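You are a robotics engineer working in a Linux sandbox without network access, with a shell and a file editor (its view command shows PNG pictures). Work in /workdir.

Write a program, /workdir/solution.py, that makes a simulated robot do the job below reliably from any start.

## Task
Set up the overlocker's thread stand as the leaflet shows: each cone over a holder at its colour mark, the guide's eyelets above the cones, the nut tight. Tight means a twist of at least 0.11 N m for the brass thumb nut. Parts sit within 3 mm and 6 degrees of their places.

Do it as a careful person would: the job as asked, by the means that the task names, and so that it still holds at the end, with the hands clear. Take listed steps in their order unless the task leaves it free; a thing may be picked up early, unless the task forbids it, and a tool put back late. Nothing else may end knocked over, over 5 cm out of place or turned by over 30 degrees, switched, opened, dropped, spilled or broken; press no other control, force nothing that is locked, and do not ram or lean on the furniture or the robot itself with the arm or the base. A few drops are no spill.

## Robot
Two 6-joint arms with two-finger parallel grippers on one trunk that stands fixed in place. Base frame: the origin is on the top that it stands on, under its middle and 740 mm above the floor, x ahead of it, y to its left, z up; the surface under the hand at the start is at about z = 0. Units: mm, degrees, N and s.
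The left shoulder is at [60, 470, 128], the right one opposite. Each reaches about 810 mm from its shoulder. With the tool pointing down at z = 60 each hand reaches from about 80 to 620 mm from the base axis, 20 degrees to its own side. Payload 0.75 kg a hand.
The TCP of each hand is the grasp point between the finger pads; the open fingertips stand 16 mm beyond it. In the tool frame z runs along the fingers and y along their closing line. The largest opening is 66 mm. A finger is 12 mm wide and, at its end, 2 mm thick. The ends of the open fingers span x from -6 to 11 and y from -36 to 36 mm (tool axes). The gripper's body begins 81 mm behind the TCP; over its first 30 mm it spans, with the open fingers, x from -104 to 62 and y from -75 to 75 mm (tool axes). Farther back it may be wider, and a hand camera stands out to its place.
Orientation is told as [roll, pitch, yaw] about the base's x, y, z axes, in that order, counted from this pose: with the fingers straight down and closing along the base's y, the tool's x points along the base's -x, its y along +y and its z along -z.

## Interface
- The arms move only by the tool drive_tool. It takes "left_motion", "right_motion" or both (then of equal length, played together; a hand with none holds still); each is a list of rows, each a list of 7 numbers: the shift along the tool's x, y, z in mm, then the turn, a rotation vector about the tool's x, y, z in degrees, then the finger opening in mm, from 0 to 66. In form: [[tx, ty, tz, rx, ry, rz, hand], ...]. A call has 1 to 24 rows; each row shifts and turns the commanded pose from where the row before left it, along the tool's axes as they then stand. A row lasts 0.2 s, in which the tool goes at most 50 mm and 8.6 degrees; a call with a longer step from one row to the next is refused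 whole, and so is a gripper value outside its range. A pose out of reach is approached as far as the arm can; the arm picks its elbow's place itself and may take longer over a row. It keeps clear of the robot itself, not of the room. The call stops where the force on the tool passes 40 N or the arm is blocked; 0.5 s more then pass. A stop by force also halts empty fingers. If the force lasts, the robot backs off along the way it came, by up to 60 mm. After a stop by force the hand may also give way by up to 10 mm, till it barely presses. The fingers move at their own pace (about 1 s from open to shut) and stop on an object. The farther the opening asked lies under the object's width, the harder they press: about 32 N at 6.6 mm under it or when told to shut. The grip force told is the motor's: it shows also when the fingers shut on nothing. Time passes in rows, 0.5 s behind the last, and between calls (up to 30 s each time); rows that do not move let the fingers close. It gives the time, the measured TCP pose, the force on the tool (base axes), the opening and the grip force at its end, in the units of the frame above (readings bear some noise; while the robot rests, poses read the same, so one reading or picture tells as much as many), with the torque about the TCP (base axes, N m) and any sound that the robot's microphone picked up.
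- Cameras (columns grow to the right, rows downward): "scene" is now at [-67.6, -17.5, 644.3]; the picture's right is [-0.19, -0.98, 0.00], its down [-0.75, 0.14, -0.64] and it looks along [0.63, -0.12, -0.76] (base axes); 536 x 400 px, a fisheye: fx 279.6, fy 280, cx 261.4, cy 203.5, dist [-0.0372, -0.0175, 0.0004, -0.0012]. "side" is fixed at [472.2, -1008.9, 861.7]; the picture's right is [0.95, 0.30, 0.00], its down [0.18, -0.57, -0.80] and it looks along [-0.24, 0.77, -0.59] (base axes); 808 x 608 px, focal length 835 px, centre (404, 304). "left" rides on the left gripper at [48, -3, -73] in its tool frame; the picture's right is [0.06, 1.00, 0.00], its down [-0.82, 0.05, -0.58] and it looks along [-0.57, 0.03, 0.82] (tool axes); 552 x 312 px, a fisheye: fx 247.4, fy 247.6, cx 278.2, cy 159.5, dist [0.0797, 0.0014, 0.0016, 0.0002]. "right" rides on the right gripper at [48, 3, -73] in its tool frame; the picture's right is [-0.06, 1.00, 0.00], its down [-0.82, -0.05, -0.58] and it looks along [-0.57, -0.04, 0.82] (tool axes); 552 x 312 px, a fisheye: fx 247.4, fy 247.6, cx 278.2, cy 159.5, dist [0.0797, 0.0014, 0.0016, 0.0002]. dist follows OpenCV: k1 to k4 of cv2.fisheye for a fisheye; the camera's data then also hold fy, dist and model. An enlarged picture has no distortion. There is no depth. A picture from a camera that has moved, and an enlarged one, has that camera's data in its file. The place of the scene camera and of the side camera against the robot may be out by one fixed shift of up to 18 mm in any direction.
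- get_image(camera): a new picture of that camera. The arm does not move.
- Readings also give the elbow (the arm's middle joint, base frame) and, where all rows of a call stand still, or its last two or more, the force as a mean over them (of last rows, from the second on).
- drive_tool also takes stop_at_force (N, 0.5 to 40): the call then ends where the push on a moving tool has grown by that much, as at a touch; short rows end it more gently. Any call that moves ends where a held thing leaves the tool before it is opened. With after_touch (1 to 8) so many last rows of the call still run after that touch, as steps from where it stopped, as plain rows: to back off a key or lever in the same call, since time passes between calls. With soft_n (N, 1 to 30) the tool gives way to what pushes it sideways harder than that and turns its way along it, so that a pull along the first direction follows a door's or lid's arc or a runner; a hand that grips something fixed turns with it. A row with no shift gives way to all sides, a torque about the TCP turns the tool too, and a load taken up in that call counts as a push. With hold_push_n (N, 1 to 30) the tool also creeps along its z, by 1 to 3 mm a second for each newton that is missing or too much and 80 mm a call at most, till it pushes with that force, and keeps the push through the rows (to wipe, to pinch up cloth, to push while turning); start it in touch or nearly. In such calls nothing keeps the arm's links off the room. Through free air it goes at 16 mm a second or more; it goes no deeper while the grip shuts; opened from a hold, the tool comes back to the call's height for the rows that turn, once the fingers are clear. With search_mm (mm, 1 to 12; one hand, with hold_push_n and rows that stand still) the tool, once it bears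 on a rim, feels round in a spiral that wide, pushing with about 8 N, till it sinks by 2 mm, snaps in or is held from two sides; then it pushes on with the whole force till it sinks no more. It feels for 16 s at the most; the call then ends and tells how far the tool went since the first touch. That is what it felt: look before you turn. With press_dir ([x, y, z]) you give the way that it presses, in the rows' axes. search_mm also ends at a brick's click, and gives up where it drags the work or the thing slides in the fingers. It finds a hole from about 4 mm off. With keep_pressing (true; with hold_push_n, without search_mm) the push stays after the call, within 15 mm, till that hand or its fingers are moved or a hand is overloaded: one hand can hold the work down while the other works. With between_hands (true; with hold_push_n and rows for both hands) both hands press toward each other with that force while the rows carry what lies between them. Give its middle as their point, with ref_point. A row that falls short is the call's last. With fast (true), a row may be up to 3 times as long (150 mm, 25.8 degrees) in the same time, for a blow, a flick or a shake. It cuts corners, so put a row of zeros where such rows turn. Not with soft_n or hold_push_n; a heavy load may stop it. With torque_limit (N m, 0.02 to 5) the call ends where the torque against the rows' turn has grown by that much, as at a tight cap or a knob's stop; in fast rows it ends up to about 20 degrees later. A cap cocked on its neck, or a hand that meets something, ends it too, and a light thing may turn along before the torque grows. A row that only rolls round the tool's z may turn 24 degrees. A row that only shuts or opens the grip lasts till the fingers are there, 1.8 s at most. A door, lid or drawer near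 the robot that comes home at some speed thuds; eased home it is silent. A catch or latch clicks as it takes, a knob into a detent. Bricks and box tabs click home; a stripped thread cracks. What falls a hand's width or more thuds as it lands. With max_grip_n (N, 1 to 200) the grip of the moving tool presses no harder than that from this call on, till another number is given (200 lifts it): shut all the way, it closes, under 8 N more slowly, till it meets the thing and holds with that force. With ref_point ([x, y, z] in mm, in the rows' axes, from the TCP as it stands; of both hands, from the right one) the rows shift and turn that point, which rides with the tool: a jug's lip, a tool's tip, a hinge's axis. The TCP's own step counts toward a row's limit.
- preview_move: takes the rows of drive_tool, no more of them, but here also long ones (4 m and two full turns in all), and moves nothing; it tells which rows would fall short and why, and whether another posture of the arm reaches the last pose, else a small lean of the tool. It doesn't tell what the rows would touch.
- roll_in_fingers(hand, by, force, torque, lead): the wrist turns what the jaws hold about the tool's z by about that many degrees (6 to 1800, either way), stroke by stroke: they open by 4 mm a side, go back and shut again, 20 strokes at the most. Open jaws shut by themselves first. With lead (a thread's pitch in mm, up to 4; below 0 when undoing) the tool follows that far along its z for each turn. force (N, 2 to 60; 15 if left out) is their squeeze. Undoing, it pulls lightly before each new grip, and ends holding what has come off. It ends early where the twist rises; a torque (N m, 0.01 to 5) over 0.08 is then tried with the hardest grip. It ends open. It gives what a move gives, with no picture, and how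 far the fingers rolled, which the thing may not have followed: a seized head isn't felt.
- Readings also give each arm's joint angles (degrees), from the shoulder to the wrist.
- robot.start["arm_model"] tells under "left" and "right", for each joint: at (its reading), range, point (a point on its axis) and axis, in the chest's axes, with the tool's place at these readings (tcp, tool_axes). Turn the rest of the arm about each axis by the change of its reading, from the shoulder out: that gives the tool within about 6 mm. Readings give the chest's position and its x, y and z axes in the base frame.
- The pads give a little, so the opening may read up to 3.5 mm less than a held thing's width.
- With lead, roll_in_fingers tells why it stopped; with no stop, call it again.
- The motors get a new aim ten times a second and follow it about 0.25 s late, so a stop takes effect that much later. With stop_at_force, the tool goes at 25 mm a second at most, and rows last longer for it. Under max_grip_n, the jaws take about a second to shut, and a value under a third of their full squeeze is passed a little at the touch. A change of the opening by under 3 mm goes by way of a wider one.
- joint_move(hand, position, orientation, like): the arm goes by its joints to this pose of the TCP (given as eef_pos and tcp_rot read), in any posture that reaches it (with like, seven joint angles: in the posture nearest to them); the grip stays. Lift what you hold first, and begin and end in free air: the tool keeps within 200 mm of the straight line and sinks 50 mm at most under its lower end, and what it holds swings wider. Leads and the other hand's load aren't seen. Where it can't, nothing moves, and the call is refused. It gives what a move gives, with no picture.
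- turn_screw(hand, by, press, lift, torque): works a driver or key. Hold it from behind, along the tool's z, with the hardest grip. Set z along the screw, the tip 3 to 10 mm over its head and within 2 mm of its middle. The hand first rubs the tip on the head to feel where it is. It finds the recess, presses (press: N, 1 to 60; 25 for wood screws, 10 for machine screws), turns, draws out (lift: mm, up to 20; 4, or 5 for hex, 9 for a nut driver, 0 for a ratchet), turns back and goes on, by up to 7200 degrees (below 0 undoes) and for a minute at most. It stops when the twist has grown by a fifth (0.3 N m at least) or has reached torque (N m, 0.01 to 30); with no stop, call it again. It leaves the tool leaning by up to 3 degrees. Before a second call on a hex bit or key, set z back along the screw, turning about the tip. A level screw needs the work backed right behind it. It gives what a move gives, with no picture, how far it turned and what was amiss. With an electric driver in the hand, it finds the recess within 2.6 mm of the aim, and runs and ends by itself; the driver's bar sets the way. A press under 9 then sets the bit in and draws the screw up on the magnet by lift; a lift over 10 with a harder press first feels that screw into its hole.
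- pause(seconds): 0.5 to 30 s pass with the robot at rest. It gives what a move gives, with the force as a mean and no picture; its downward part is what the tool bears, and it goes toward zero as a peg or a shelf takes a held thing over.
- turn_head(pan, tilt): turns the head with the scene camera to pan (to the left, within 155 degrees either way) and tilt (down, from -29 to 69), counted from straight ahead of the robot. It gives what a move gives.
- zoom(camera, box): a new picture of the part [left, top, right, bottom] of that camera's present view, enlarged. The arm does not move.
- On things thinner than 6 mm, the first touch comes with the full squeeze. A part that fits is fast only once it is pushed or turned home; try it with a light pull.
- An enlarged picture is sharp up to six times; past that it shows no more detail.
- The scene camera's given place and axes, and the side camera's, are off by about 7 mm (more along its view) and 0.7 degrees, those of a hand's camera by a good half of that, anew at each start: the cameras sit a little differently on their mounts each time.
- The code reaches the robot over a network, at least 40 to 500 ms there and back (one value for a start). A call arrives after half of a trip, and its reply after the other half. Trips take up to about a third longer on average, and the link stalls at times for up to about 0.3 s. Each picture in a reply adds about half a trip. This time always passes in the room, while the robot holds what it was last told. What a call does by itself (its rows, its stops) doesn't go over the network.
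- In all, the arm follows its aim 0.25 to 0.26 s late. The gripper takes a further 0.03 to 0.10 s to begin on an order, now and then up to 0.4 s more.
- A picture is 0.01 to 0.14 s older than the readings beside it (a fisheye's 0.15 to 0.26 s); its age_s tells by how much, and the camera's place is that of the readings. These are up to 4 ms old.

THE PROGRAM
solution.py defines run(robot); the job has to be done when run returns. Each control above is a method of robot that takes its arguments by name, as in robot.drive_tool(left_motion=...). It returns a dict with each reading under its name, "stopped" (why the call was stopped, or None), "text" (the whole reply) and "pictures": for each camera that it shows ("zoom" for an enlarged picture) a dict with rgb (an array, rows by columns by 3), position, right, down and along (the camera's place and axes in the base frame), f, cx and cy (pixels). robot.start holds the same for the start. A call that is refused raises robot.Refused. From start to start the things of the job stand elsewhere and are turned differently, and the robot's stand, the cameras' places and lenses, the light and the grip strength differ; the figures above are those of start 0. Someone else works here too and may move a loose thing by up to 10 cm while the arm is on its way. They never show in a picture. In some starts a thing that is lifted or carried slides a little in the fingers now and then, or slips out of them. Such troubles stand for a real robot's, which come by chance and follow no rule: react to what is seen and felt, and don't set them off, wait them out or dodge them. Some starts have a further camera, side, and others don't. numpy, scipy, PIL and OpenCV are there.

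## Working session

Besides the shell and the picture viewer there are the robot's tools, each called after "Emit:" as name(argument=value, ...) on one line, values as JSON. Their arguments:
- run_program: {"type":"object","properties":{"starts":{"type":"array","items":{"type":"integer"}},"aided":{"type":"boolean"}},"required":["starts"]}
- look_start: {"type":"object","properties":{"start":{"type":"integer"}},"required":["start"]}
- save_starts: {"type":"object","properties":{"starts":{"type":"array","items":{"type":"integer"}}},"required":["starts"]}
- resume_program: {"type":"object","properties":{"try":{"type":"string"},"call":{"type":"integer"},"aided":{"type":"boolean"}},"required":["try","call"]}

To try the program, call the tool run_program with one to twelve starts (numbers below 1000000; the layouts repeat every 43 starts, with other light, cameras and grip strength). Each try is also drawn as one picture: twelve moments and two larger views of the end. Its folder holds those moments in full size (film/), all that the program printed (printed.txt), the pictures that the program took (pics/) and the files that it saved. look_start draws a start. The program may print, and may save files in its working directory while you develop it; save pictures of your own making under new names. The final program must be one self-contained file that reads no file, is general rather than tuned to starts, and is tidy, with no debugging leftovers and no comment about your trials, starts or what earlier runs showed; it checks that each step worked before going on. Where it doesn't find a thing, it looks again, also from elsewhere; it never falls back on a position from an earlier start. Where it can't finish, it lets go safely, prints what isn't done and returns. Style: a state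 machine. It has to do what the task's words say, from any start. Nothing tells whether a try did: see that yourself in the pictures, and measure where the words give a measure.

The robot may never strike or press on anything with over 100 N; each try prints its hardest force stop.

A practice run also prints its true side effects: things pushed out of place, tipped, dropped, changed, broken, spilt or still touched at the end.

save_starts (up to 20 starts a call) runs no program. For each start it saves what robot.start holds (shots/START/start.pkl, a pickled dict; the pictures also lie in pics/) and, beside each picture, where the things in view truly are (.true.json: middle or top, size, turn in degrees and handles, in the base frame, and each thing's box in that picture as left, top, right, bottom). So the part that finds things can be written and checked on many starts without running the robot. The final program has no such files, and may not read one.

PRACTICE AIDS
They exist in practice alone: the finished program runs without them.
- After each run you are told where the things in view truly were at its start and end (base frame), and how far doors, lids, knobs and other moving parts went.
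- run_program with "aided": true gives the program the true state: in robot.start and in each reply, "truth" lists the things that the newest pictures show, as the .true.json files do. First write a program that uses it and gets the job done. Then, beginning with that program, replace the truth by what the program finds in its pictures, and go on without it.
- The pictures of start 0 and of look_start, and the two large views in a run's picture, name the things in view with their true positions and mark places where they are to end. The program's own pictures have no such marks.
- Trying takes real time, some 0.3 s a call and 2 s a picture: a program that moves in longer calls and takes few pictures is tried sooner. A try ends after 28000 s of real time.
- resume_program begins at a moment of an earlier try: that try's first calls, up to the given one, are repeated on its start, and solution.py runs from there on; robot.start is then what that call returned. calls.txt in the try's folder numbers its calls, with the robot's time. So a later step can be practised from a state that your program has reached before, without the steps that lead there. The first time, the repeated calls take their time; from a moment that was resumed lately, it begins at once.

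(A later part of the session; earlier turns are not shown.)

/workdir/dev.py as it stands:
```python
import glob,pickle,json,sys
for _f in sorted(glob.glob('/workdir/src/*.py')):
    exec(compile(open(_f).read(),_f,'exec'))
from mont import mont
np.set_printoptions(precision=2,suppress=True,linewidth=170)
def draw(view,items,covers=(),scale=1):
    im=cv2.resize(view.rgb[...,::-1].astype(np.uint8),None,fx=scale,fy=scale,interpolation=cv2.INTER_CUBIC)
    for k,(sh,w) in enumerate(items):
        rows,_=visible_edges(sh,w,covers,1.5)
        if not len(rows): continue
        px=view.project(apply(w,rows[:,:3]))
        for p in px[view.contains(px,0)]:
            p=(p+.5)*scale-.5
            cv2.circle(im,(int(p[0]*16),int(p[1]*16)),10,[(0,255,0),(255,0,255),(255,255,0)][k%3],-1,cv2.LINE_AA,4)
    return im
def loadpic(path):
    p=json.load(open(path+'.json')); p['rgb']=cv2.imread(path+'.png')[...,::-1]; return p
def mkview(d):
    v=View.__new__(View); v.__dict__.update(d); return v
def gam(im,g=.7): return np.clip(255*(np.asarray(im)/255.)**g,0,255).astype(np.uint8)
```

```bash
cd /workdir; cat src/e_arm.py; sed -n 1,265p src/c_parts.py
```

```text
class Trouble(Exception):
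    """A step did not work out."""


class Stopped(Trouble):
    """A move ended early."""


OPEN = 66.0
ROW_MM, ROW_DEGREES, CALL_ROWS = 32.0, 7.0, 24
# How far friction and weight hold each joint off its aim while it turns up and while it turns
# down: a fixed share, and a share for each 100 mm of the lever at which the hand hangs.
LAG = np.array([[-0.13, -0.55, 0.15, -0.22, -0.3, -0.12], [0.18, 0.15, 1.0, 0.16, 0.15, 0.18]])
LAG_BY_LEVER = np.array([[0, 0.13, 0, 0.3, 0.3, 0], [0, 0.43, 0, 0.3, 0.3, 0]])
# In fine work the foot and the wrist steer, and the shoulder lowers. Where the forearm is rolled
# so that the wrist steers poorly, the elbow stands in for it.
STEERING = ([0, 4, 1], [0, 2, 1])


class Arm:
    """One arm with its camera. It takes true poses in the table's frame.

    The joints' zero points, the camera's mount and the arm's foot are calibrated against what
    the camera sees of the fingers and of the stand."""

    def __init__(self, robot, hand):
        self.robot, self.hand = robot, hand
        start = robot.start
        self.chain = Chain(start["arm_model"][hand], pose(start["chest position"]))
        self.read(start)
        self.lens = View(start["pictures"][hand])
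        self.told_mount = inv(read_tool(start, hand)) @ self.lens.pose
        self.mount, self.offsets, self.foot = self.told_mount, np.zeros(6), np.zeros(3)
        self.finger_fits, self.sightings = [], []
        self.learnt_lag = np.zeros((2, 6))
        self.aim, self.aim_opening = self.q, OPEN
        self.failures = collections.Counter()   # by the kind of part and the lean of the grip

    def read(self, reply):
        told = np.array(reply[self.hand + "_joint angles"], float)[JOINTS]
        q = self.chain.inverse(read_tool(reply, self.hand), told)
        self.q = told if q is None else q
        self.opening = reply[self.hand + "_opening"]
        self.reply = reply
        return reply

    def tool_at(self, q):
        return shifted(self.chain.forward(q + self.offsets), self.foot)

    @property
    def tool(self):
        return self.tool_at(self.q)

    def calibrate(self):
        """Fits the joints' zero points, the camera's mount and the foot to all that was seen."""
        def whitener(information, floor):
            spread = 0.5 * np.linalg.inv(information) + np.diag(np.square(floor))
            return np.linalg.cholesky(np.linalg.inv(spread)).T

        floor = vec(0.4, 0.4, 0.4, 0.08, 0.08, 0.08)
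        fingers = [(inv(f.pose), whitener(f.information, 0.3 * floor)) for f in self.finger_fits]
        floors = [floor] * (len(self.sightings) - 1) + [0.2 * floor]    # the newest counts most
        stands = [(q, seen, stand, whitener(information, least))
                  for (q, seen, stand, information), least in zip(self.sightings, floors)]

        def misses(x):
            self.offsets, self.mount, self.foot = x[:6], self.told_mount @ twist(x[6:12]), x[12:]
            rows = [x / np.r_[np.full(6, 3.0), 6, 6, 6, 0.6, 0.6, 0.6, 12, 12, 1.5]]
            rows += [weigh @ untwist(seen @ inv(self.mount)) for seen, weigh in fingers]
            rows += [weigh @ untwist(seen @ inv(self.tool_at(q) @ self.mount) @ stand)
                     for q, seen, stand, weigh in stands]
            return np.concatenate(rows)

        x = np.r_[self.offsets, untwist(inv(self.told_mount) @ self.mount), self.foot]
        for _ in range(3):
            miss = misses(x)
            slope = np.array([misses(x + 0.01 * step) - miss for step in np.eye(len(x))]).T / 0.01
            weight = np.ones(len(miss))
            for _ in range(4):
                step = np.linalg.lstsq(slope * weight[:, None], -miss * weight, rcond=None)[0]
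                weight = (1 + ((miss + slope @ step) / 3) ** 2) ** -0.5
            x = x + step
            if np.abs(step).max() < 0.3:
                break
        misses(x)

    def solve(self, tool, seed=None):
        """The joint readings that put the tool at a true pose, or None."""
        q = self.chain.inverse(shifted(tool, -self.foot), None if seed is None else seed + self.offsets)
        return None if q is None else q - self.offsets

    def slack(self, tool):
        """How far the arm is from its full stretch with the tool at a true pose."""
        return self.chain.slack(shifted(tool, -self.foot))

    def drawn_in(self, tool, distance, slack=4.0):
        """The pose moved toward the shoulder by this much, or as much more as brings it in reach."""
        inward = unit((self.chain.shoulder - tool[:3, 3]) * (1, 1, 0))
        distance = min(distance, max(0, norm((self.chain.shoulder - tool[:3, 3])[:2]) - 230))
        while self.slack(shifted(tool, inward * distance)) < slack and distance < 300:
            distance += 5
        return shifted(tool, inward * distance)

    def band(self, q):
        """The two ends of the range in which friction holds each joint off its aim."""
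        tool, points, axes = self.chain.frames(q)
        lever = np.sum(np.cross(UP, apply(tool, (0, 0, -100)) - points) * axes, 1) / 100
        return LAG + LAG_BY_LEVER * lever + self.learnt_lag

    def drive(self, aims, opening=None, **options):
        """Plays one row for each set of aimed joint angles."""
        self.aim_opening = self.aim_opening if opening is None else opening
        aims = self.paced(aims)
        for first in range(0, len(aims), CALL_ROWS):
            poses = [self.chain.forward(q) for q in [self.aim, *aims[first:first + CALL_ROWS]]]
            rows = [[*untwist(inv(a) @ b).tolist(), float(self.aim_opening)]
                    for a, b in zip(poses, poses[1:])]
            reply = self.read(self.robot.drive_tool(**{self.hand + "_motion": rows}, **options))
            self.aim = self.q if reply["stopped"] else aims[first + len(rows) - 1]
            if reply["stopped"]:
                raise Stopped(reply["stopped"])
            if "out of reach" in reply["text"]:
                self.sync()
                raise Stopped(f"the {self.hand} arm falls short")

    def aims_for(self, path):
        """Aims that lead the joints along a path, their friction allowed for."""
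        aims, q, lag = [], self.q, self.q - self.aim
        for ahead in path:
            lag = np.clip(lag - 12 * (ahead - q), *self.band(ahead))
            aims.append(ahead - lag)
            q = ahead
        return aims

    def joints_for(self, tools):
        path = [self.q]
        for tool in tools:
            path.append(self.solve(tool, path[-1]))
            if path[-1] is None:
                raise Trouble(f"the {self.hand} arm cannot reach {tool[:3, 3].round()}")
        return path[1:]

    def can_follow(self, tools):
        """Whether the joints stay within their ranges on the way through some poses."""
        least = min(2, self.chain.spare(self.q) - 0.3)
        with contextlib.suppress(Trouble):
            return all(self.chain.spare(q) > least for q in self.joints_for(tools))
        return False

    def paced(self, aims):
        """The same aims, with more between those that lie too far apart for one row."""
        out, ahead = [self.aim], list(aims)
        while ahead:
            step = untwist(inv(self.chain.forward(out[-1])) @ self.chain.forward(ahead[0]))
            if norm(step[:3]) > 48 or norm(step[3:]) > 8.3:
                ahead.insert(0, (out[-1] + ahead[0]) / 2)
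            else:
                out.append(ahead.pop(0))
        return out[1:]

    def follow(self, path, opening=None, free=True):
        """Leads the joints along a path. In free air, where they end tells of their friction."""
        aims = self.aims_for(path)
        self.drive(aims + aims[-1:], opening)
        if free and self.slack(self.tool) > 8:
            at_edge = np.abs(path[-1] - aims[-1] - self.band(path[-1])) < 1e-6
            low, high = LAG + self.learnt_lag + 0.4 * at_edge * np.clip(self.q - path[-1], -0.6, 0.6)
            half = np.maximum(high - low, 0.4 * (LAG[1] - LAG[0])) / 2
            self.learnt_lag = np.clip((low + high) / 2 + np.outer((-1, 1), half) - LAG, -1.2, 1.2)

    def between(self, a, b, share):
        """A pose on the way from a to b that swings round the shoulder."""
        ends = []
        for tool in (a, b):
            out = tool[:3, 3] - self.chain.shoulder
            own = rot(-UP * heading(out)) @ tool[:3, :3]
            yaw = heading(np.cross(own[:, 1], UP))
            ends.append(np.r_[norm(out[:2]), heading(out), tool[2, 3], yaw,
                              rotvec(rot(-UP * yaw) @ own @ TOOL_DOWN)])
        radius, bearing, height, yaw, *lean = ends[0] + share * (ends[1] - ends[0])
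        place = self.chain.shoulder * (1, 1, 0) + radius * level(bearing) + height * UP
        return pose(place, rot(UP * (bearing + yaw)) @ rot(lean) @ TOOL_DOWN)

    def route(self, corners, pace=1.0):
        """Poses, one a row, through the corners; it starts and ends gently."""
        path = []
        for a, b in zip(corners, corners[1:]):
            middle = self.between(a, b, 0.5)
            steps = [untwist(inv(p) @ q) for p, q in ((a, middle), (middle, b))]
            rows = sum(max(norm(s[:3]) / ROW_MM, norm(s[3:]) / ROW_DEGREES) for s in steps) / pace
            if rows < 1e-3:
                continue
            speeds = np.minimum(1, 0.34 * (1 + np.arange(math.ceil(rows) + 2)))
            speeds = np.minimum(speeds, speeds[::-1])
            path += [self.between(a, b, share) for share in np.cumsum(speeds) / speeds.sum()]
        return path

    def move(self, *corners, opening=None, pace=1.0, free=True):
        tools = self.route([self.tool, *corners], pace) or corners[-1:]
        self.follow(self.joints_for(tools), opening, free)

    def steering(self, point):
        """The steering joints, and how a point of the tool moves for a degree of each."""
        tool, jacobian = self.chain.jacobian(self.q + self.offsets)
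        slope = jacobian[:3] + np.cross(np.radians(jacobian[3:].T), tool[:3, :3] @ point).T
        by_wrist, by_elbow = (abs(np.linalg.det(slope[:, joints])) for joints in STEERING)
        joints = STEERING[int(by_wrist < 0.2 * by_elbow)]
        return joints, slope[:, joints]

    def raised(self, tool, height):
        """The pose from which the shoulder alone lowers the tool by so much to the given one."""
        q = self.joints_for([tool])[0]
        q[1] += height / self.chain.jacobian(q)[1][2, 1]
        return self.tool_at(q)

    def creep(self, point, target, gap, tolerance):
        """Steers a point of the tool to where the shoulder alone takes it down the gap to a target."""
        for _ in range(12):
            joints, slope = self.steering(point)
            turns = np.linalg.solve(slope, target - apply(self.tool, point))
            height = -slope[2, 2] * turns[2]
            if norm(slope[:, :2] @ turns[:2]) < tolerance and 0 < height < gap + 1.5:
                return True
            wanted = height > (gap + 1, gap + 1, gap + 1)
            wanted[:2] = np.linalg.norm(slope * turns, axis=0)[:2] > 0.5 * tolerance
            turns[2] = np.clip(gap - height, -3, 3) / slope[2, 2] * (wanted[2] or height <= 0)
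            step = np.zeros(6)
            step[joints] = turns * (0.8 * wanted[0], 0.8 * wanted[1], 1)
            self.follow([self.q + step])
        return False

    def lower(self, depth):
        """Lowers the shoulder's aim: the tool sinks by depth, or presses with about half as many N."""
        step = np.eye(6)[1] * -depth / self.chain.jacobian(self.q + self.offsets)[1][2, 1]
        count = math.ceil(abs(depth) / 2)
        self.follow([self.q + step * (i + 1) / count for i in range(count)], free=False)

    def settle(self, depth):
        """Lowers the tool by depth in small steps, or till its load bears on something."""
        for _ in range(math.ceil(depth / 6)):
            height = self.tool[2, 3]
            self.lower(6)
            if height - self.tool[2, 3] < 2:
                break

    def stir(self, point, radius, phase):
        """Leads the aim of a point of the tool once round a level circle, and back."""
        (joints, slope), aims = self.steering(point), []
        for angle in phase + np.arange(0, 361, 45):
            aims.append(self.aim.copy())
            aims[-1][joints] += np.linalg.solve(slope, radius * level(angle))
        self.drive(aims + [self.aim])

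    def wind(self, tools, torque):
        """Turns what the fingers hold through some poses; True if it resists with this torque."""
        aims = self.aims_for(self.joints_for(tools))
        try:
            self.drive(aims + aims[-1:], torque_limit=torque)
        except Stopped as stop:
            if "torque" not in str(stop):
                raise
            return True
        return False

    def relax(self):
        """Takes the aim to where the joints stand, so that the tool presses on nothing."""
        self.drive(list(np.linspace(self.aim, self.q - self.band(self.q).mean(0), 3)[1:]))

    def grip(self, opening):
        self.drive([self.aim], opening)

    def holds(self):
        return self.aim_opening == 0 and self.opening > 3

    def withdraw(self, distance=50.0):
        """Opens the hand and draws it back along its fingers."""
        if self.aim_opening == 0:
            self.relax()
            self.grip(min(OPEN, self.opening + 16))
        self.move(self.drawn_in(backed(self.tool, 20), 0), pace=0.3, free=False)
        self.move(self.drawn_in(backed(self.tool, distance - 20), 0), opening=OPEN, pace=0.6)

    def put_down(self, depth):
        """Lowers the hand by depth, or till its load touches something."""
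        tools = self.route([self.tool, shifted(self.tool, -depth * UP)], pace=0.2)
        with contextlib.suppress(Stopped):
            self.drive(self.aims_for(self.joints_for(tools)), stop_at_force=20)

    def sync(self, q=None):
        """Gives the joints a known aim, for q or for where they stand. Rows let the aim drift."""
        q = self.q if q is None else q
        aim = q - self.band(q).mean(0)
        told = self.chain.forward(aim)
        angles = Rotation.from_matrix(told[:3, :3] @ TOOL_DOWN).as_euler("xyz", degrees=True)
        with contextlib.suppress(self.robot.Refused):
            self.read(self.robot.joint_move(hand=self.hand, position=told[:3, 3].tolist(),
                                            orientation=angles.tolist(),
                                            like=np.insert(q, 2, 0).tolist()))
            self.aim = aim

    def unflip(self):
        """Takes a wrist that has flipped over back to its usual posture, high over the table."""
        if self.q[4] < 0 or abs(self.q[3]) > 135:
            self.move(self.drawn_in(shifted(self.tool, UP * (330 - self.tool[2, 3])), 0, slack=45))
            self.sync(self.solve(self.tool))

    def parking(self):
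        bearing = math.copysign(12, self.chain.shoulder[1])
        place = self.chain.shoulder * (1, 1, 0) + 240 * level(bearing) + 250 * UP
        return pose(place, tool_rotation(bearing))

    def parked(self):
        return norm((self.tool - self.parking())[:3, 3]) < 25


# --------------------------------------------------------------------------------- the parts
# The stand's frame lies on the table under the socket, x away from the robot and y to its left.
# A part's frame lies under its middle and is turned like the stand's once the part is in place.

PLATE_TOP, SOCKET_TOP, PIN_TOP = 16.0, 38.0, 76.0
PLATE_MIDDLE, PLATE_SIZE = vec(-43.7, 0, PLATE_TOP / 2), vec(126.6, 329.3, PLATE_TOP)
PIN_X, MARK_X, PIN_YS = -60.0, -98.0, (117.0, 39.0, -39.0, -117.0)
RACK_TOP, RACK_FLOOR, RACK_HOLE_Y = 22.0, 4.0, 35.0
LOWER_SHOULDER, LOWER_TOP = 90.0, 110.0
UPPER_SHOULDER, UPPER_TENON, UPPER_TOP = 70.0, 83.0, 99.0
GUIDE_TOP, NUT_TOP, HOLDER_TOP, CONE_TOP = 14.0, 12.0, 40.0, 110.0
THREAD_LENGTH = 5.0     # the nut drops onto the stud till it is this far over the guide
GUIDE_PLAY = 5.0        # degrees by which the loose guide turns either way on the upper mast


def plate_shape():
    shape = Shape(2.5)
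    shape.box(PLATE_MIDDLE, PLATE_SIZE, 3, BRIGHT, foot=False)
    for y in PIN_YS:
        shape.rectangle((MARK_X, y, PLATE_TOP + 0.3), (9, 40), DARK)
        shape.lathe([(3, PLATE_TOP), (3, PIN_TOP - 2), (2.1, PIN_TOP)], (PIN_X, y), DARK, weight=0.5)
    for y in (150, -150):
        shape.circle(vec(7, y, PLATE_TOP + 0.3), 3.7, DARK)
    shape.box((0, 0, (SOCKET_TOP + PLATE_TOP) / 2), (26, 31.7, SOCKET_TOP - PLATE_TOP), 2,
              weight=0.3, foot=False)
    shape.rectangle((0, 0, SOCKET_TOP), (12.7, 18.7), DARK)
    return shape


def rack_shape():
    shape = Shape(2)
    shape.box((0, 0, RACK_TOP / 2), (50, 130, RACK_TOP), 2, crease=True)
    return shape


def leaflet_shape():
    """The leaflet's board on its easel; the frame lies at the middle of its lower edge."""
    shape, face = Shape(5), unit(vec(-265, 0, 148))
    corners = [(0, 210.5, 1), (0, -210.5, 1), (148, -210.5, 265), (148, 210.5, 265)]
    for a, b, out in zip(corners, np.roll(corners, -1, 0), (-UP, -Y_AXIS, UP, Y_AXIS)):
        shape.line(a, b, face, face + 1e-3 * out, 0, BRIGHT)
    shape.hull(corners + [(190, 210.5, 0), (190, -210.5, 0)])
    return shape


def holder_shape():
    shape = Shape(1.5)
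    shape.lathe([(23, 0), (23, 14), (18, HOLDER_TOP)], creases={2: BRIGHT})
    shape.circle(vec(0, 0, HOLDER_TOP), 3.5, DARK)
    return shape


def cone_shape():
    shape = Shape(2)
    shape.lathe([(29.2, 0), (28.3, 6.3)])
    shape.lathe([(29.25, 6.3), (21, 97.8)], creases={1: EITHER})
    shape.lathe([(13, 97.8), (11, CONE_TOP)], creases={1: BRIGHT})
    shape.circle(vec(0, 0, CONE_TOP), 7.9, DARK)
    return shape


def lower_shape():
    shape = Shape(1)
    shape.box((0, 0, LOWER_SHOULDER / 2), (12, 18, LOWER_SHOULDER), crease=True)
    shape.box((0, 0, (LOWER_SHOULDER + LOWER_TOP - 1) / 2), (6, 12, LOWER_TOP - 1 - LOWER_SHOULDER),
              crease=True, foot=False)
    shape.rectangle((0, 0, LOWER_TOP), (4, 10), EITHER)
    return shape


def upper_shape():
    shape = Shape(1)
    shape.box((0, 0, UPPER_SHOULDER / 2), (11.8, 17.8, UPPER_SHOULDER), 0.8, crease=True)
    shape.box((0, 0, (UPPER_SHOULDER + UPPER_TENON - 1) / 2), (6, 12, UPPER_TENON - 1 - UPPER_SHOULDER),
              crease=True, foot=False)
    shape.lathe([(2.5, UPPER_TENON), (2.5, UPPER_TOP - 1), (1.5, UPPER_TOP)])
    return shape


def guide_shape():
    shape = Shape(2)
    shape.box((0, 0, GUIDE_TOP / 2), (16, 260, GUIDE_TOP), 2)
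    shape.rectangle((0, 0, GUIDE_TOP), (6.7, 12.7), DARK)
    for y in PIN_YS:
        shape.lathe([(7, 3), (7, 9)], (PIN_X, y), creases={1: EITHER})
        shape.circle(vec(PIN_X, y, 9), 2.8, EITHER)
        shape.box((-30.5, y, 5.3), (44, 5, 4.7))
    return shape


def nut_shape():
    shape = Shape(1)
    shape.lathe([(11, 0), (11.4, 0.4), (11.4, NUT_TOP - 0.4), (11, NUT_TOP)], creases={3: EITHER})
    shape.circle(vec(0, 0, NUT_TOP), 2.75, DARK)
    return shape


def finger_outline(opening):
    """The edges of the fingertips that the hand's own camera sees, in the tool's frame."""
    shape, face = Shape(1.5), unit(vec(48, 0, -80))
    for side in (1, -1):
        for a, b, out in (((7.13, -0.08, 15.96), (-1.5, -0.08, 15.99), (0, -1, 0)),
                          ((-2.0, 0.08, 15.49), (-16.54, 4.12, -25), (-1, -1, 0)),
                          ((7.83, 3.71, 15.66), (13.24, 14.09, -10), (1, 0, 1))):
            a, b = (vec(x, side * (opening / 2 + y), z) for x, y, z in (a, b))
            shape.line(a, b, face, face + 1e-3 * vec(*out) * (1, side, 1), 0, DARK)
    return shape


def finger_solids(opening):
    """What the fingers hide from the hand's own camera."""
    shape = Shape()
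    tip = [(x, y, 16) for x in (-2, 8) for y in (0, 3.7)]
    tip += [(-16.5, 4.1, -25), (13.3, 14.1, -10), (13, 3, -10)]
    tip += [(x, y, -60) for x in (-28, 23) for y in (7, 34)]
    for side in (1, -1):
        for corners in (tip, itertools.product((-20, 19), (6, 50), (-24, -70))):
            shape.hull([(x, side * (opening / 2 + y), z) for x, y, z in corners])
    return shape


# Colours against the plate's white: brightness, red over green and green over blue, as logarithms,
# and how far each may stray.
TINTS = {"white": ((0.0, 0.0, 0.0), (0.25, 0.08, 0.09)),
         "table": ((-0.5, 0.26, 0.33), (0.35, 0.07, 0.11)),
         "beech": ((-0.3, 0.2, 0.34), (0.1, 0.04, 0.08)),
         "grey": ((-0.5, 0.0, -0.03), (0.25, 0.08, 0.12)),
         "brass": ((-0.35, 0.17, 0.75), (0.4, 0.07, 0.22)),
         "yellow": ((-0.25, 0.21, 1.3), (0.4, 0.12, 0.45)),
         "teal": ((-0.5, -0.75, -0.06), (0.4, 0.3, 0.15)),
         "black": ((-1.5, 0.03, -0.02), (0.45, 0.12, 0.14)),
         "red": ((-0.45, 0.95, 0.1), (0.4, 0.3, 0.16))}
THREADS = ("yellow", "teal", "black", "red")


def likeness(colours, white, tint):
    """How much colours are like a tint, from 0 to 1."""
    ratio = np.log((colours + 12) / (white + 12))
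    features = np.stack([ratio.max(-1), ratio[..., 0] - ratio[..., 1],
                         ratio[..., 1] - ratio[..., 2]], -1)
    middle, spread = TINTS[tint]
    return np.exp(-0.5 * np.sum(((features - middle) / spread) ** 2, -1))


class Kind:
    """A sort of thing: its shape, and points of it or beside it with the tint they show."""

    def __init__(self, name, shape, tints, size, period):
        self.name, self.shape, self.size = name, shape, size
        self.period = period        # the turn after which it looks the same; 0 for a round thing
        self.tints = {tint: np.array(points, float) for tint, points in tints.items()}


class PartKind(Kind):
    """A sort of part. It is gripped at the height pinch, where it has these widths along x and y.

    Its foot begins to go into the stand at the height mouth, and comes to rest at the height seat."""

    def __init__(self, name, shape, tints, size, period, pinch, widths, mouth, seat):
        super().__init__(name, shape, tints, size, period)
        self.pinch, self.widths, self.mouth, self.seat = pinch * UP, widths, mouth, seat
        self.points = shape.edges(vec(-500, 0, 500))[:, :3]
        self.outline = self.points[np.unique((self.points / 9).round(), True, axis=0)[1]]
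        self.height = self.points[:, 2].max()
        self.fallen, self.lying, self.spine, self.shifts, self.taper = [], None, None, [], 0.0

    def may_fall(self, lying, tilts, shifts, taper=0.0):
        """Tells its tilt when it lies on its side, the others at which it may come to rest, and
        where else it can be gripped, from the pinch; it narrows upward by taper."""
        long = np.abs(self.points[:, 1]).max()
        self.spine = vec(0, 0, self.height) if lying else vec(0, 2 * long, 0)
        self.lying, self.taper = lying, taper
        self.shifts = [shift * unit(self.spine) for shift in shifts]
        rolls = (0, 90) if self.period == 180 else (0,)
        tilts = [(tilt, roll) for tilt in (0, lying, *tilts) if tilt is not None for roll in rolls]
        self.fallen = [Fallen(self, rot(Y_AXIS * tilt) @ rot(UP * roll)) for tilt, roll in tilts]
        return self

    def width(self, turn):
        """The width between the fingers for a tool that heads so far off the part's x."""
        return self.widths[abs(wrap(turn, 180)) < 45]

    def turns(self):
        """The headings off its x at which the fingers can close on it."""
        return [turn for turn in range(0, 360, 90 if self.period else 15) if self.width(turn)]

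    def resting(self, rotation):
        """Its pose when it is turned so and touches the table, with its middle over the origin."""
        middle = rotation @ vec(0, 0, self.height / 2)
        return pose((*-middle[:2], -(self.points @ rotation[2]).min()), rotation)


class Fallen(Kind):
    """A way in which a dropped part may have come to rest; rest is the pose of the part's frame."""

    def __init__(self, kind, rotation):
        self.rest, spine = kind.resting(rotation), rotation @ kind.spine
        middle, tint = apply(self.rest, UP * kind.height / 2), "new " + next(iter(kind.tints))
        inside = middle + np.outer(np.linspace(-0.38, 0.22, 5), spine)
        aside = (Y_AXIS if kind.lying else rotation[:, 0]) * (0.7 * kind.widths[0] + 11)
        ends = middle + np.outer((1, -1), spine / 2 + 14 * unit(spine))
        period = 360 if kind.period or abs(rotation[2, 2]) < 0.99 else 0
        tints = {tint: inside, "not " + tint: np.r_[inside + aside, inside - aside, ends]}
        super().__init__(kind.name, Posed(kind.shape, self.rest), tints, kind.size, period)


def along_y(ys, x, z):
    return [(x, y, z) for y in ys]


def cone_kind(tint):
    body = [(-10, y, z) for y in (-12, 0, 12) for z in (25, 50, 75)]
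    beside = along_y((-38, 38), 0, 45) + [(-11, 0, 106), (-42, 0, 0)]
    kind = PartKind(tint + " cone", cone_shape(), {tint: body, "not " + tint: beside},
                    66, 0, pinch=84, widths=(45, 45), mouth=PIN_TOP, seat=PLATE_TOP)
    return kind.may_fall(95.2, (75, 115, 52, 27, 138), shifts=(0, -27, -54), taper=0.18)


PLATE = Kind("plate", plate_shape(), {
    "white": [(x, y, 16) for x in (-85, -35, 8) for y in (-155, -80, 25, 80, 155)],
    "table": [(x, y, 0) for x in (-117, 48) for y in (-140, 0, 140)] + along_y((-185, 185), -42, 0)},
    180, 360)
LEAFLET = Kind("leaflet", leaflet_shape(), {
    "white": [(0.56 * z, y, z) for y in (-203, 203) for z in (20, 90, 160, 240)]
    + along_y((-150, -50, 50, 150), 4, 7),
    "table": along_y((-180, -60, 60, 180), -10, 0),
    "not white": [(0.56 * z, y, z) for y in (-232, 232) for z in (160, 240)]}, 250, 360)
HOLDER = PartKind("holder", holder_shape(), {
    "white": [(0, -11, 40), (0, 11, 40), (11, 0, 40), (-11, 0, 40), (-19, 0, 25)],
    "not white": [(0, -32, 20), (0, 32, 20), (34, 0, 40), (-34, 0, 0)]},
    36, 0, pinch=14, widths=(46, 46), mouth=PIN_TOP, seat=PLATE_TOP)
CONES = {tint: cone_kind(tint) for tint in THREADS}
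LOWER = PartKind("lower mast", lower_shape(), {"grey": [(0, 0, z) for z in (40, 60, 80, 100)]},
                 40, 180, pinch=75, widths=(12, 18), mouth=SOCKET_TOP, seat=PLATE_TOP)
UPPER = PartKind("upper mast", upper_shape(), {"black": [(0, 0, z) for z in (30, 45, 60)]},
                 40, 180, pinch=50, widths=(12, 18), mouth=LOWER.seat + LOWER_TOP,
                 seat=LOWER.seat + LOWER_SHOULDER)
GUIDE = PartKind("guide", guide_shape(), {
    "grey": along_y((-120, -85, -50, -18, 18, 50, 85, 120), 0, 11),
    "table": along_y((-80, 0, 80), -26, 0) + along_y((-146, 146), 0, 7)},
    145, 360, pinch=9.5, widths=(16, None), mouth=UPPER.seat + UPPER_TOP,
    seat=UPPER.seat + UPPER_SHOULDER)
NUT = PartKind("nut", nut_shape(), {
    "brass": [(*(6.5 * level(a))[:2], NUT_TOP) for a in range(0, 360, 60)],
    "not brass": [(*(21 * level(a))[:2], 6) for a in range(0, 360, 60)]},
    22, 0, pinch=9.5, widths=(23.6, 23.6), mouth=GUIDE.mouth,
    seat=GUIDE.seat + GUIDE_TOP + THREAD_LENGTH)
HOLDER.may_fall(100.9, (180, 70, 35, 135), shifts=(0, 10), taper=0.38)
LOWER.may_fall(90, (75, 105, 52, 27), shifts=(0, -25, -50))
UPPER.may_fall(90, (75, 105, 52, 27), shifts=(0, -28))
GUIDE.may_fall(None, (20, -20, 45, -45), shifts=(0, 78, -78))
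NUT.may_fall(90, (35,), shifts=(-2.5,))
# What the guide and the nut go onto, with its frame at the tip of the stud.
MATES = {kind: Shape().add(first.shape, UP * (first.seat - kind.mouth))
         .add(second.shape, UP * (second.seat - kind.mouth))
         for kind, first, second in ((GUIDE, LOWER, UPPER), (NUT, UPPER, GUIDE))}
IN_RACK = {LOWER: pose((0, RACK_HOLE_Y, RACK_FLOOR)), UPPER: pose((0, -RACK_HOLE_Y, RACK_FLOOR))}
EMPTY_RACK = rack_shape()
RACK = Kind("rack", rack_shape().add(LOWER.shape, IN_RACK[LOWER][:3, 3])
            .add(UPPER.shape, IN_RACK[UPPER][:3, 3]), {
    "beech": [(x, y, RACK_TOP) for x in (-18, 18) for y in (-55, -10, 10, 55)],
    "not beech": along_y((-40, 0, 40), -36, 0) + along_y((-80, 80), 0, 0),
    "black": [(0, -RACK_HOLE_Y, z) for z in (35, 50, 65)]}, 95, 360)
```

```bash
cd /workdir; grep -E "^#[0-9]+ .* fetch|PRINT" runs/053_start184/log.txt | cut -c1-150; awk '/^#4[0-9][0-9] .*fetch/,/fetch NUT/' runs/053_start184/log.txt | cut -c1-150 | tail -120
```

```text
#62 t91 r127 fetch HOLDER right lean 10 turn 45 from [210.  78.   0.] to [ 288. -270.   16.] 
#96 t149 r195 fetch HOLDER right lean 20 turn 52 from [288.  88.   0.] to [ 288. -192.   16.] 
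#133 t213 r266 fetch HOLDER left lean 20 turn -72 from [324. 244.   0.] to [ 287. -114.   16.] 
#170 t278 r359 fetch HOLDER left lean 10 turn -96 from [213. 240.   0.] to [287. -36.  16.] 
#210 t344 r493 fetch NUT left lean 12 turn -64 from [504.  63.   0.] to [ 170. -125.    0.] RELAY axis [0. 0. 1.] -> [0. 0. 1.] pinch [0.  0.  9.5]
PRINT carry: stopped in row 9 (left hand): the held thing left the tool; the commanded pose is now the measured one
#237 t392 r561 fetch NUT left lean 8 turn -37 from [464.  39.   0.] to [170. -75.   0.] RELAY axis [0. 0. 1.] -> [0. 0. 1.] pinch [0.  0.  9.5]
#267 t450 r632 fetch cyellow right lean 0 turn 34 from [ 494. -542.    0.] to [287. -36.  16.] 
#313 t523 r730 fetch cteal right lean 0 turn 86 from [ 211. -364.    0.] to [ 287. -114.   16.] 
#349 t582 r800 fetch cblack right lean 0 turn 14 from [ 196. -513.    0.] to [ 288. -192.   16.] 
#392 t649 r883 fetch cred right lean 0 turn 49 from [ 372. -434.    0.] to [ 288. -270.   16.] 
#431 t710 r956 fetch LOWER left lean 0 turn 270 from [431. 183.   4.] to [170.  25.   0.] RELAY axis [0. 0. 1.] -> [0. 0. 1.] pinch [ 0.  0. 75.]
#456 t757 r1006 fetch LOWER right lean 0 turn 0 from [170.  25.   0.] to [ 347. -152.   16.] 
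#500 t830 r1083 fetch UPPER left lean 50 turn 270 from [431. 113.   4.] to [ 347. -152.  106.] 
#566 t940 r1208 fetch GUIDE right lean 0 turn 90 from [ 472. -218.    0.] to [ 347. -152.  176.] 
#615 t1020 r1296 fetch NUT right lean 0 turn 116 from [170. -75.   0.] to [ 347. -152.  195.] 
PRINT check: the nut is not all the way down
#654 t1086 r1375 fetch NUT right lean 0 turn 116 from [ 347. -153.  191.] to [ 347. -152.  195.] 
PRINT Not done: the nut is not tight
PRINT end t1824 calls 990 seated 12 troubles {'carry': 1, 'check': 1}
   move#436 l 2 [431. 180.  97.] err [-0.2  0.2  0.2] slack 106 g 33.9
   creep True calls 2 [ 0.42 -0.26  8.13] -> [ 0.12 -0.08  1.99]
   lower 2.0 [430.8 179.7  89.4] F [-4.   3.9  2.5] g 33.9
   move#441 l 1 [430. 180. 120.] err [ 0.4 -0.1 -1.4] slack 96 g 11.2
#441 t730 r973 carry
   move#442 l 3 [170.  22.  97.] err [ 0.  -0.4  0.2] slack 117 g 10.9
#442 t736 r980 align
   find#444 sLOWER 0.99 n289 [ 0.47 -0.3  -0.59 -0.25 -0.36 -0.09]
   stand False [0. 0. 0. 0. 0. 0.]
#446 t739 r988 set_down
   move#447 l 1 [170.  22.  88.] err [ 1.5  0.8 -3. ] slack 121 g 10.9
   lower 6.0 [ 2.45  0.55  0.97 -0.23 -0.22 -0.04] F [-2.2  5.5  7.8] g 10.9
#448 t744 r992 release
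   move#451 l 1 [172.  23. 105.] err [0.6 0.5 0.4] slack 115 g 26.9
   move#452 l 1 [173.  24. 150.] err [ 1.2  1.1 -0.3] slack 98 g 66.1
#452 t750 r998 survey
   move#453 l 3 [295. 520. 250.] err [ 0.6 -1.1  1.9] slack 199 g 66.1
#455 t757 r1004 take_stock
#456 t757 r1006 choose
#456 t757 r1006 fetch LOWER right lean 0 turn 0 from [170.  25.   0.] to [ 347. -152.   16.] 
   move#459 r 3 [173.  25. 150.] err [-0.   0.3  2.5] slack 46 g 66.1
   find#461 sLOWER 0.84 n287 [ 2.39  0.93  0.25 -0.04 -0.17  0.1 ]
   move#462 r 2 [176.  27.  93.] err [ 3.3 -1.5 -0.8] slack 68 g 40.0
   creep True calls 3 [ 3.53 -0.82  7.31] -> [-0.13  0.61  1.08]
   lower 1.1 [174.7  26.1  84.6] F [ 0.4 -1.6  4.3] g 40.0
   move#468 r 1 [175.  26. 116.] err [-0.1 -1.1 -3.3] slack 60 g 17.1
#468 t779 r1022 carry
   move#469 r 3 [ 350. -152.  136.] err [ 2.  -2.1 -1.2] slack 121 g 17.1
#469 t787 r1032 align
   find#471 sLOWER 0.91 n253 [ 0.23 -0.03 -0.66  0.04 -0.22 -0.05]
   stand True [-0.32  0.09  0.44 -0.02 -0.02  0.01]
#473 t791 r1040 insert
   move#474 r 1 [ 350. -152.  137.] err [-0.8  0.9 -2.1] slack 119 g 17.1
   move#475 r 1 [ 350. -152.  130.] err [ 0.1 -0.3 -1.9] slack 124 g 17.1
   creep False calls 12 [0.51 0.29 5.14] -> [0.81 0.09 2.34]
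   lower 10.3 [-0.04 -1.25 31.46 -0.53  0.35  0.23] F [-6.6 -8.4 -1.2] g 17.1
   move#489 r 1 [ 350. -153.  103.] err [ 0.4  0.5 -0. ] slack 132 g 17.1
   lower 10.0 [ 0.38 -0.9  16.35 -0.32  0.15  0.02] F [-4.8 -4.2 12.7] g 17.1
#490 t816 r1066 release
   move#493 r 1 [ 351. -153.  121.] err [-0.3 -0.8 -0.1] slack 125 g 33.0
   move#494 r 1 [ 350. -153.  166.] err [-0.1 -1.1 -0.6] slack 106 g 66.1
#494 t822 r1072 check
   find#496 sLOWER 0.92 n251 [0.58 0.17 0.96 0.14 0.01 0.08]
   move#497 r 3 [ 295. -520.  250.] err [-0.6 -0.4 -0.1] slack 198 g 66.1
   HEAD#500 lower mast 0.93 n297 [ 0.08 -0.36  0.04 -0.03 -0.02 -0.23]
#500 t830 r1083 take_stock
#500 t830 r1083 choose
#500 t830 r1083 fetch UPPER left lean 50 turn 270 from [431. 113.   4.] to [ 347. -152.  106.] 
   move#502 l 3 [431. 166. 102.] err [-1.5  0.   2.4] slack 188 g 66.1
   find#504 sUPPER 0.84 n199 [-0.98  2.   -0.89 -0.06  0.22  0.3 ]
   move#505 l 2 [431. 120.  70.] err [ 0.2 -1.   1.3] slack 178 g 33.9
   creep True calls 3 [ 1.29 -1.52  9.28] -> [ 0.64 -0.29  2.64]
   lower 2.6 [431.3 120.5  61.3] F [-7.5  3.6  5.2] g 33.9
   move#511 l 1 [432. 120.  93.] err [ 0.7  0.4 -0.2] slack 171 g 10.9
#511 t851 r1101 carry
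   move#512 l 3 [ 347. -147.  198.] err [0.2 0.5 0.9] slack 26 g 10.9
#512 t858 r1110 align
   find#514 sUPPER 0.95 n193 [-0.45 -1.66 -2.3   0.42  0.45  0.3 ]
   stand True [-0.67 -0.02  0.17  0.02  0.24  0.12]
#516 t862 r1119 insert
   move#517 l 1 [ 347. -145.  201.] err [1.6 0.3 0.4] slack 27 g 10.9
   move#518 l 1 [ 347. -144.  193.] err [ 0.1 -0.5 -0.5] slack 32 g 10.9
   creep False calls 12 [-0.07 -0.34  6.54] -> [ 1.19 -0.8   2.94]
   lower 10.9 [  1.97  -0.47 125.22  -0.02   0.18   0.35] F [-13.   18.3   1.5] g 10.9
   stir 2.5 [  2.73  -1.3  125.34  -0.21   0.43   0.44] F [-3.3  3.8  5.1]
   stir 4 [  2.24  -0.39 125.31   0.2    0.61   0.31] F [ 3.  -2.5  9.3]
   lower -4.0 [  1.97   1.55 125.68   0.39   0.48   0.36] F [ 3.2 -3.9 -7.1] g 10.9
   move#535 l 1 [ 349. -144.  193.] err [-0.2  0.5 -1. ] slack 33 g 10.9
   creep True calls 4 [-0.39  0.57  6.05] -> [-0.31 -0.36  0.35]
   lower 8.3 [  2.76  -0.06 125.25  -0.41   0.49   0.75] F [-14.   20.2  -1.6] g 10.9
   stir 2.5 [  4.59  -2.33 125.4   -0.71   0.31   0.89] F [ 2.2 -5.4  7.9]
   stir 4 [  2.71  -1.09 125.25  -0.31   0.55   0.68] F [-7.3 11.4  4. ]
   lower -4.0 [  1.31   0.32 127.53  -0.1    0.74   0.45] F [ 16.  -24.5   1.9] g 10.9
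   move#544 l 1 [ 348. -143.  193.] err [-1.5  0.9 -0.2] slack 34 g 10.9
   creep True calls 8 [-1.96  1.36  6.8 ] -> [-0.09 -0.03  3.  ]
   lower 11.0 [  0.59   1.6  115.33   0.89   0.27   0.28] F [-6.3  9.5  0.1] g 10.9
   move#554 l 1 [ 348. -144.  169.] err [0.9 1.  0.2] slack 39 g 10.9
   lower 10.2 [  0.7    0.71 105.3   -0.1    0.37   0.08] F [-10.8  14.9   3.4] g 10.9
#555 t923 r1192 release
   move#558 l 1 [ 349. -128.  177.] err [0.  0.9 0.8] slack 48 g 26.9
   move#559 l 1 [349. -95. 204.] err [-0.3  1.6  1.9] slack 65 g 65.8
#559 t930 r1197 check
   find#561 sUPPER 0.83 n239 [ 0.29  2.51 -0.62  0.14 -0.   -0.69]
   move#563 l 3 [295. 520. 250.] err [-1.9 -0.6  1.3] slack 200 g 65.8
   HEAD#566 upper mast 0.87 n303 [ 0.87  0.1   0.05  0.12 -0.01 -1.79]
#566 t940 r1208 take_stock
#566 t940 r1208 choose
#566 t940 r1208 fetch GUIDE right lean 0 turn 90 from [ 472. -218.    0.] to [ 347. -152.  176.] 
   move#568 r 3 [ 471. -215.   74.] err [ 1.4 -1.2  0.6] slack 89 g 66.1
   find#570 sGUIDE 0.91 n392 [-0.82 -0.23 -0.26 -0.    0.05  0.07]
   move#571 r 2 [ 472. -215.   27.] err [ 0.6 -0.2  0.4] slack 102 g 38.1
   creep True calls 2 [2.17 0.72 8.5 ] -> [ 0.79 -0.14  2.35]
   lower 2.3 [ 470.5 -216.1   20. ] F [2.2 0.9 5.5] g 38.1
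   move#576 r 1 [ 470. -217.   50.] err [ 0.5  0.2 -3.9] slack 94 g 15.4
#576 t960 r1225 carry
   move#577 r 3 [ 325. -150.  238.] err [ 2.5 -0.3 -0.3] slack 76 g 15.4
#577 t967 r1234 align
   find#579 sGUIDE 0.84 n255 [-0.39  0.17 -0.75 -1.04  0.3   0.23]
   stand True [-0.41 -0.28  0.01 -0.01  0.09  0.08]
   find#583 mateguide 0.90 n181 [ 0.93 -0.02 -0.2   0.02  0.21 -0.9 ]
#583 t974 r1246 insert
   move#584 r 1 [ 348. -151.  238.] err [ 1.4 -0.9 -0.1] slack 68 g 15.4
   move#585 r 1 [ 347. -152.  231.] err [ 0.2 -0.5 -1.7] slack 76 g 15.4
   creep True calls 3 [-0.76 -1.6   5.33] -> [-0.22 -0.22  0.21]
   lower 8.2 [  1.52   0.76 195.13  -0.66   0.53  -0.03] F [-4.9 -4.3 -2.3] g 15.4
   move#590 r 1 [ 347. -152.  215.] err [-0.8  0.3 -0.4] slack 84 g 15.4
   creep False calls 12 [-1.58 -0.46  6.64] -> [0.72 0.77 3.05]
   lower 11.0 [  2.03   1.55 178.63  -0.46   0.63  -0.03] F [-0.5  1.2  2.7] g 15.4
   move#604 r 1 [ 349. -150.  197.] err [ 0.   0.6 -0.1] slack 89 g 15.4
   lower 9.9 [  2.14   1.61 175.16  -0.35   0.04  -0.03] F [-5.4 -5.  10.6] g 15.4
#605 t1006 r1280 release
   move#608 r 1 [ 350. -149.  215.] err [1.4 0.4 3.1] slack 76 g 31.4
   move#609 r 1 [ 352. -149.  253.] err [1.4 0.9 1.4] slack 54 g 66.1
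#609 t1012 r1286 check
   find#611 sGUIDE 0.90 n379 [ 0.29  0.54  0.51 -0.07 -0.13 -0.07]
   move#612 r 3 [ 295. -520.  250.] err [ 0.  -0.4  1.1] slack 197 g 66.1
   HEAD#615 guide 0.96 n631 [ 0.9   0.54 -0.2  -0.07 -0.1  -0.2 ]
#615 t1020 r1296 take_stock
#615 t1020 r1296 choose
#615 t1020 r1296 fetch NUT right lean 0 turn 116 from [170. -75.   0.] to [ 347. -152.  195.] 
```

View /workdir/runs/053_start184/film.png

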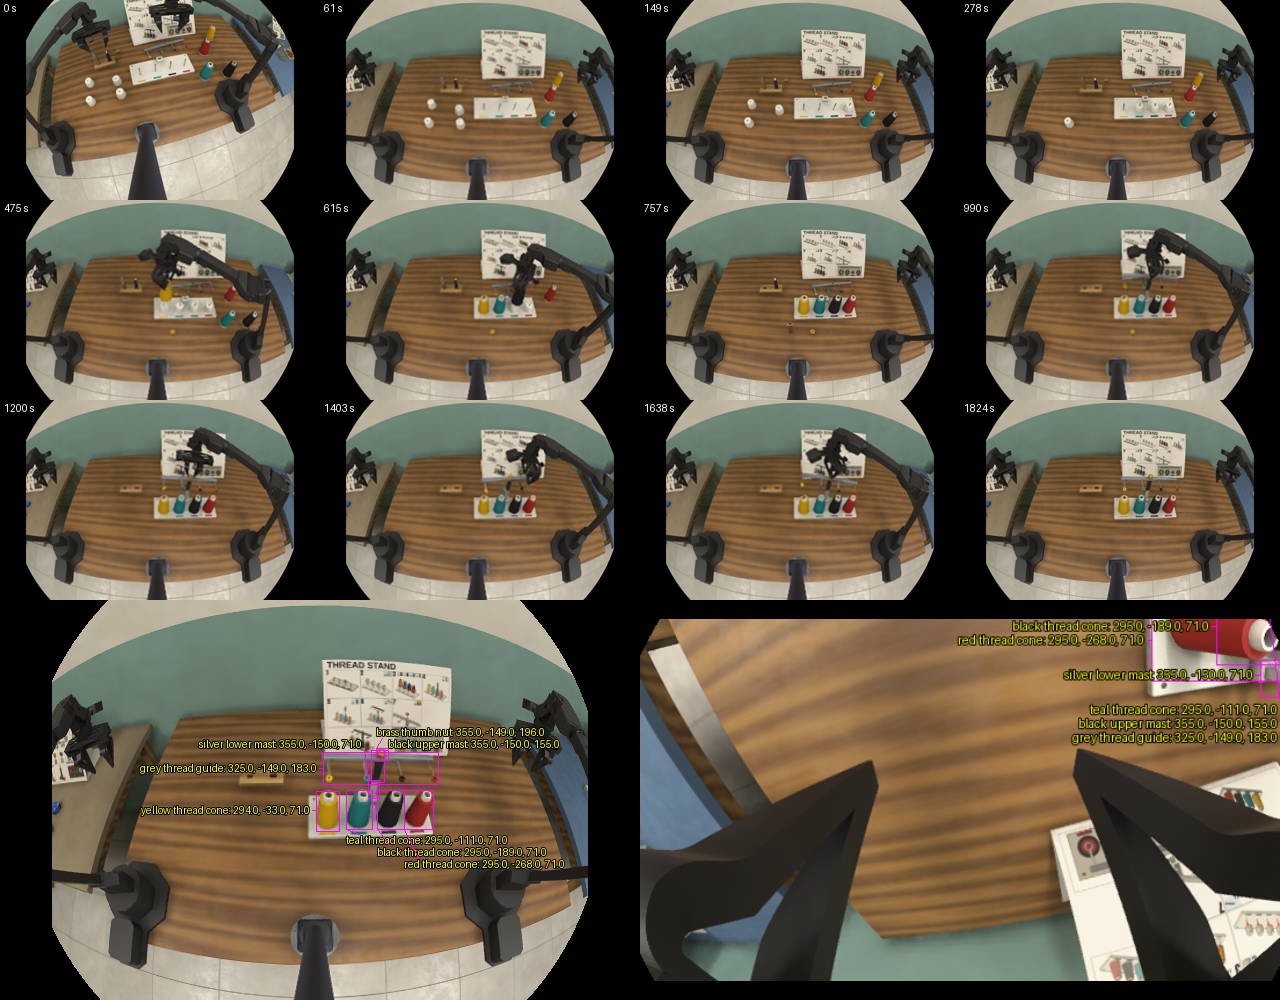

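```bash
cd /workdir; awk '/^#210 /,/^#267 /' runs/053_start184/log.txt | cut -c1-150; ls runs/053_start184/pics | awk -F_ '$1>205 && $1<270' | tr '\n' ' '; ls runs/053_start184/pics | awk -F_ '$1>615 && $1<720' | tr '\n' ' '; cat lv.py
```

```text
#210 t344 r490 choose
#210 t344 r493 fetch NUT left lean 12 turn -64 from [504.  63.   0.] to [ 170. -125.    0.] RELAY axis [0. 0. 1.] -> [0. 0. 1.] pinch [0.  0.  9.5]
   move#213 l 3 [498.  74.  73.] err [0.  0.  0.4] slack 36 g 66.1
   find#215 sNUT 0.87 n156 [-1.56  0.37 -0.8   0.12  0.03 -0.01]
   move#216 l 2 [503.  63.  27.] err [ 2.9 -1.1  1.5] slack 35 g 45.9
   creep True calls 5 [ 4.07 -2.11  9.52] -> [ 0.06 -0.34  3.36]
   lower 3.4 [502.7  63.   20.4] F [ 4.2 -3.   4. ] g 45.9
   move#224 l 1 [503.  63.  52.] err [ 1.1 -0.6  0.1] slack 29 g 22.7
#224 t373 r531 carry
   !! 225 drive_tool stopped in row 9 (left hand): the held thing left the tool; the commanded pose is now the measured one []
PRINT carry: stopped in row 9 (left hand): the held thing left the tool; the commanded pose is now the measured one
#225 t376 r538 recover
   move#231 l 1 [476.  44. 155.] err [1.3 0.4 1.2] slack 9 g 16.0
   move#232 l 1 [470.  54. 185.] err [ 1.3 -0.9  2.4] slack 9 g 65.8
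#232 t386 r547 survey
   move#233 l 3 [295. 520. 250.] err [1.1 0.6 2. ] slack 197 g 65.8
#235 t392 r554 take_stock
   scene finds#237 NUT [(0.95, 464.0, 39.0, 0.0, 5)]
#237 t392 r560 choose
#237 t392 r561 fetch NUT left lean 8 turn -37 from [464.  39.   0.] to [170. -75.   0.] RELAY axis [0. 0. 1.] -> [0. 0. 1.] pinch [0.  0.  9.5]
   move#240 l 3 [458.  43.  74.] err [ 0.1 -0.6  3. ] slack 28 g 65.8
   find#242 sNUT 0.88 n158 [-1.    0.54 -0.39  0.2   0.22  0.02]
   move#243 l 2 [464.  38.  27.] err [-1.4  0.7 -1. ] slack 35 g 45.9
   creep True calls 4 [-0.36 -0.37  7.  ] -> [ 0.89 -0.67  2.51]
   lower 2.5 [463.3  38.   20.4] F [ 4.6 -3.3  4.8] g 45.9
   move#250 l 1 [463.  38.  52.] err [-0.8  0.1 -2.1] slack 28 g 22.4
#250 t418 r584 carry
   move#251 l 3 [170. -76.  35.] err [-0.   0.5 -0.3] slack 73 g 22.1
#251 t425 r594 align
   find#253 sNUT 0.86 n96 [ 0.13 -0.24 -0.63  0.15  0.14 -0.  ]
   stand True [ 0.22 -0.38 -0.38  0.03 -0.04  0.02]
#255 t429 r603 set_down
   move#256 l 1 [170. -76.  26.] err [ 0.   0.4 -1.3] slack 76 g 22.1
   lower 6.0 [ 0.59  0.2   0.55 -0.12 -0.23 -0.16] F [-1.4  9.6  6.8] g 22.1
   lower 6.0 [ 0.65  0.12  0.55 -0.12 -0.23 -0.16] F [-3.4 16.3  6.5] g 22.1
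#258 t434 r612 release
   move#261 l 1 [170. -73.  42.] err [ 0.1 -0.8  0.6] slack 74 g 38.1
   move#262 l 1 [169. -68.  77.] err [ 0.3 -0.9  0.5] slack 69 g 66.1
#262 t440 r619 survey
   move#264 l 3 [295. 520. 250.] err [ 0.7 -0.7  1.9] slack 200 g 66.1
#266 t450 r629 take_stock
#267 t450 r632 choose
214_zoom.json 214_zoom.png 216_zoom.json 216_zoom.png 237_zoom.json 237_zoom.png 243_scene.json 243_scene.png 244_zoom.json 244_zoom.png 245_zoom.json 245_zoom.png 249_zoom.json 249_zoom.png 616_zoom.json 616_zoom.png 619_zoom.json 619_zoom.png 628_zoom.json 628_zoom.png 630_zoom.json 630_zoom.png 632_zoom.json 632_zoom.png 661_zoom.json 661_zoom.png 665_scene.json 665_scene.png 666_zoom.json 666_zoom.png 670_zoom.json 670_zoom.png 679_zoom.json 679_zoom.png 681_zoom.json 681_zoom.png 683_zoom.json 683_zoom.png 697_zoom.json 697_zoom.png 701_scene.json 701_scene.png 702_zoom.json 702_zoom.png 706_scene.json 706_scene.png 709_zoom.json 709_zoom.png 719_zoom.json 719_zoom.png from dev import *
def shape_of(n): 
    if n.startswith('mate'): return MATES[GUIDE if 'guide' in n else NUT]
    return CONES[n[2:]].shape if n.startswith('sc') else globals()[n[1:]].shape if n[0]=='s' else globals()[n]
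def views(run): return pickle.load(open(f'/workdir/runs/{run}/views.pkl','rb'))
def vw(d):
    v=mkview(d['view']); v.rgb=v.rgb.astype(np.float32); v.tones=cv2.GaussianBlur(v.rgb,(0,0),.7)+24; return v
if __name__=='__main__':
    V={d['n']:d for d in views(sys.argv[1])}; ims=[]
    for a in sys.argv[2:]:
        d=V[int(a.rstrip('r'))]; v=vw(d); v.rgb=gam(v.rgb,.75).astype(np.float32)
        im=draw(v,[] if a[-1]=='r' else [(shape_of(d['name']),inv(d['cam'])@d['pose'])],[(finger_solids(d['opening']),inv(d['mount']))]); ims.append(cv2.resize(im,(500,500),interpolation=cv2.INTER_AREA))
    while len(ims)%3: ims.append(0*ims[0])
    cv2.imwrite('/workdir/v/lv.png',np.vstack([np.hstack(ims[i:i+3]) for i in range(0,len(ims),3)])); print(im.shape)
```

```bash
cd /workdir; python3 lv.py 053_start184 215r 242r 620r 646r 684r 712r 2>&1 | tail -3
```

```text
(552, 552, 3)
```

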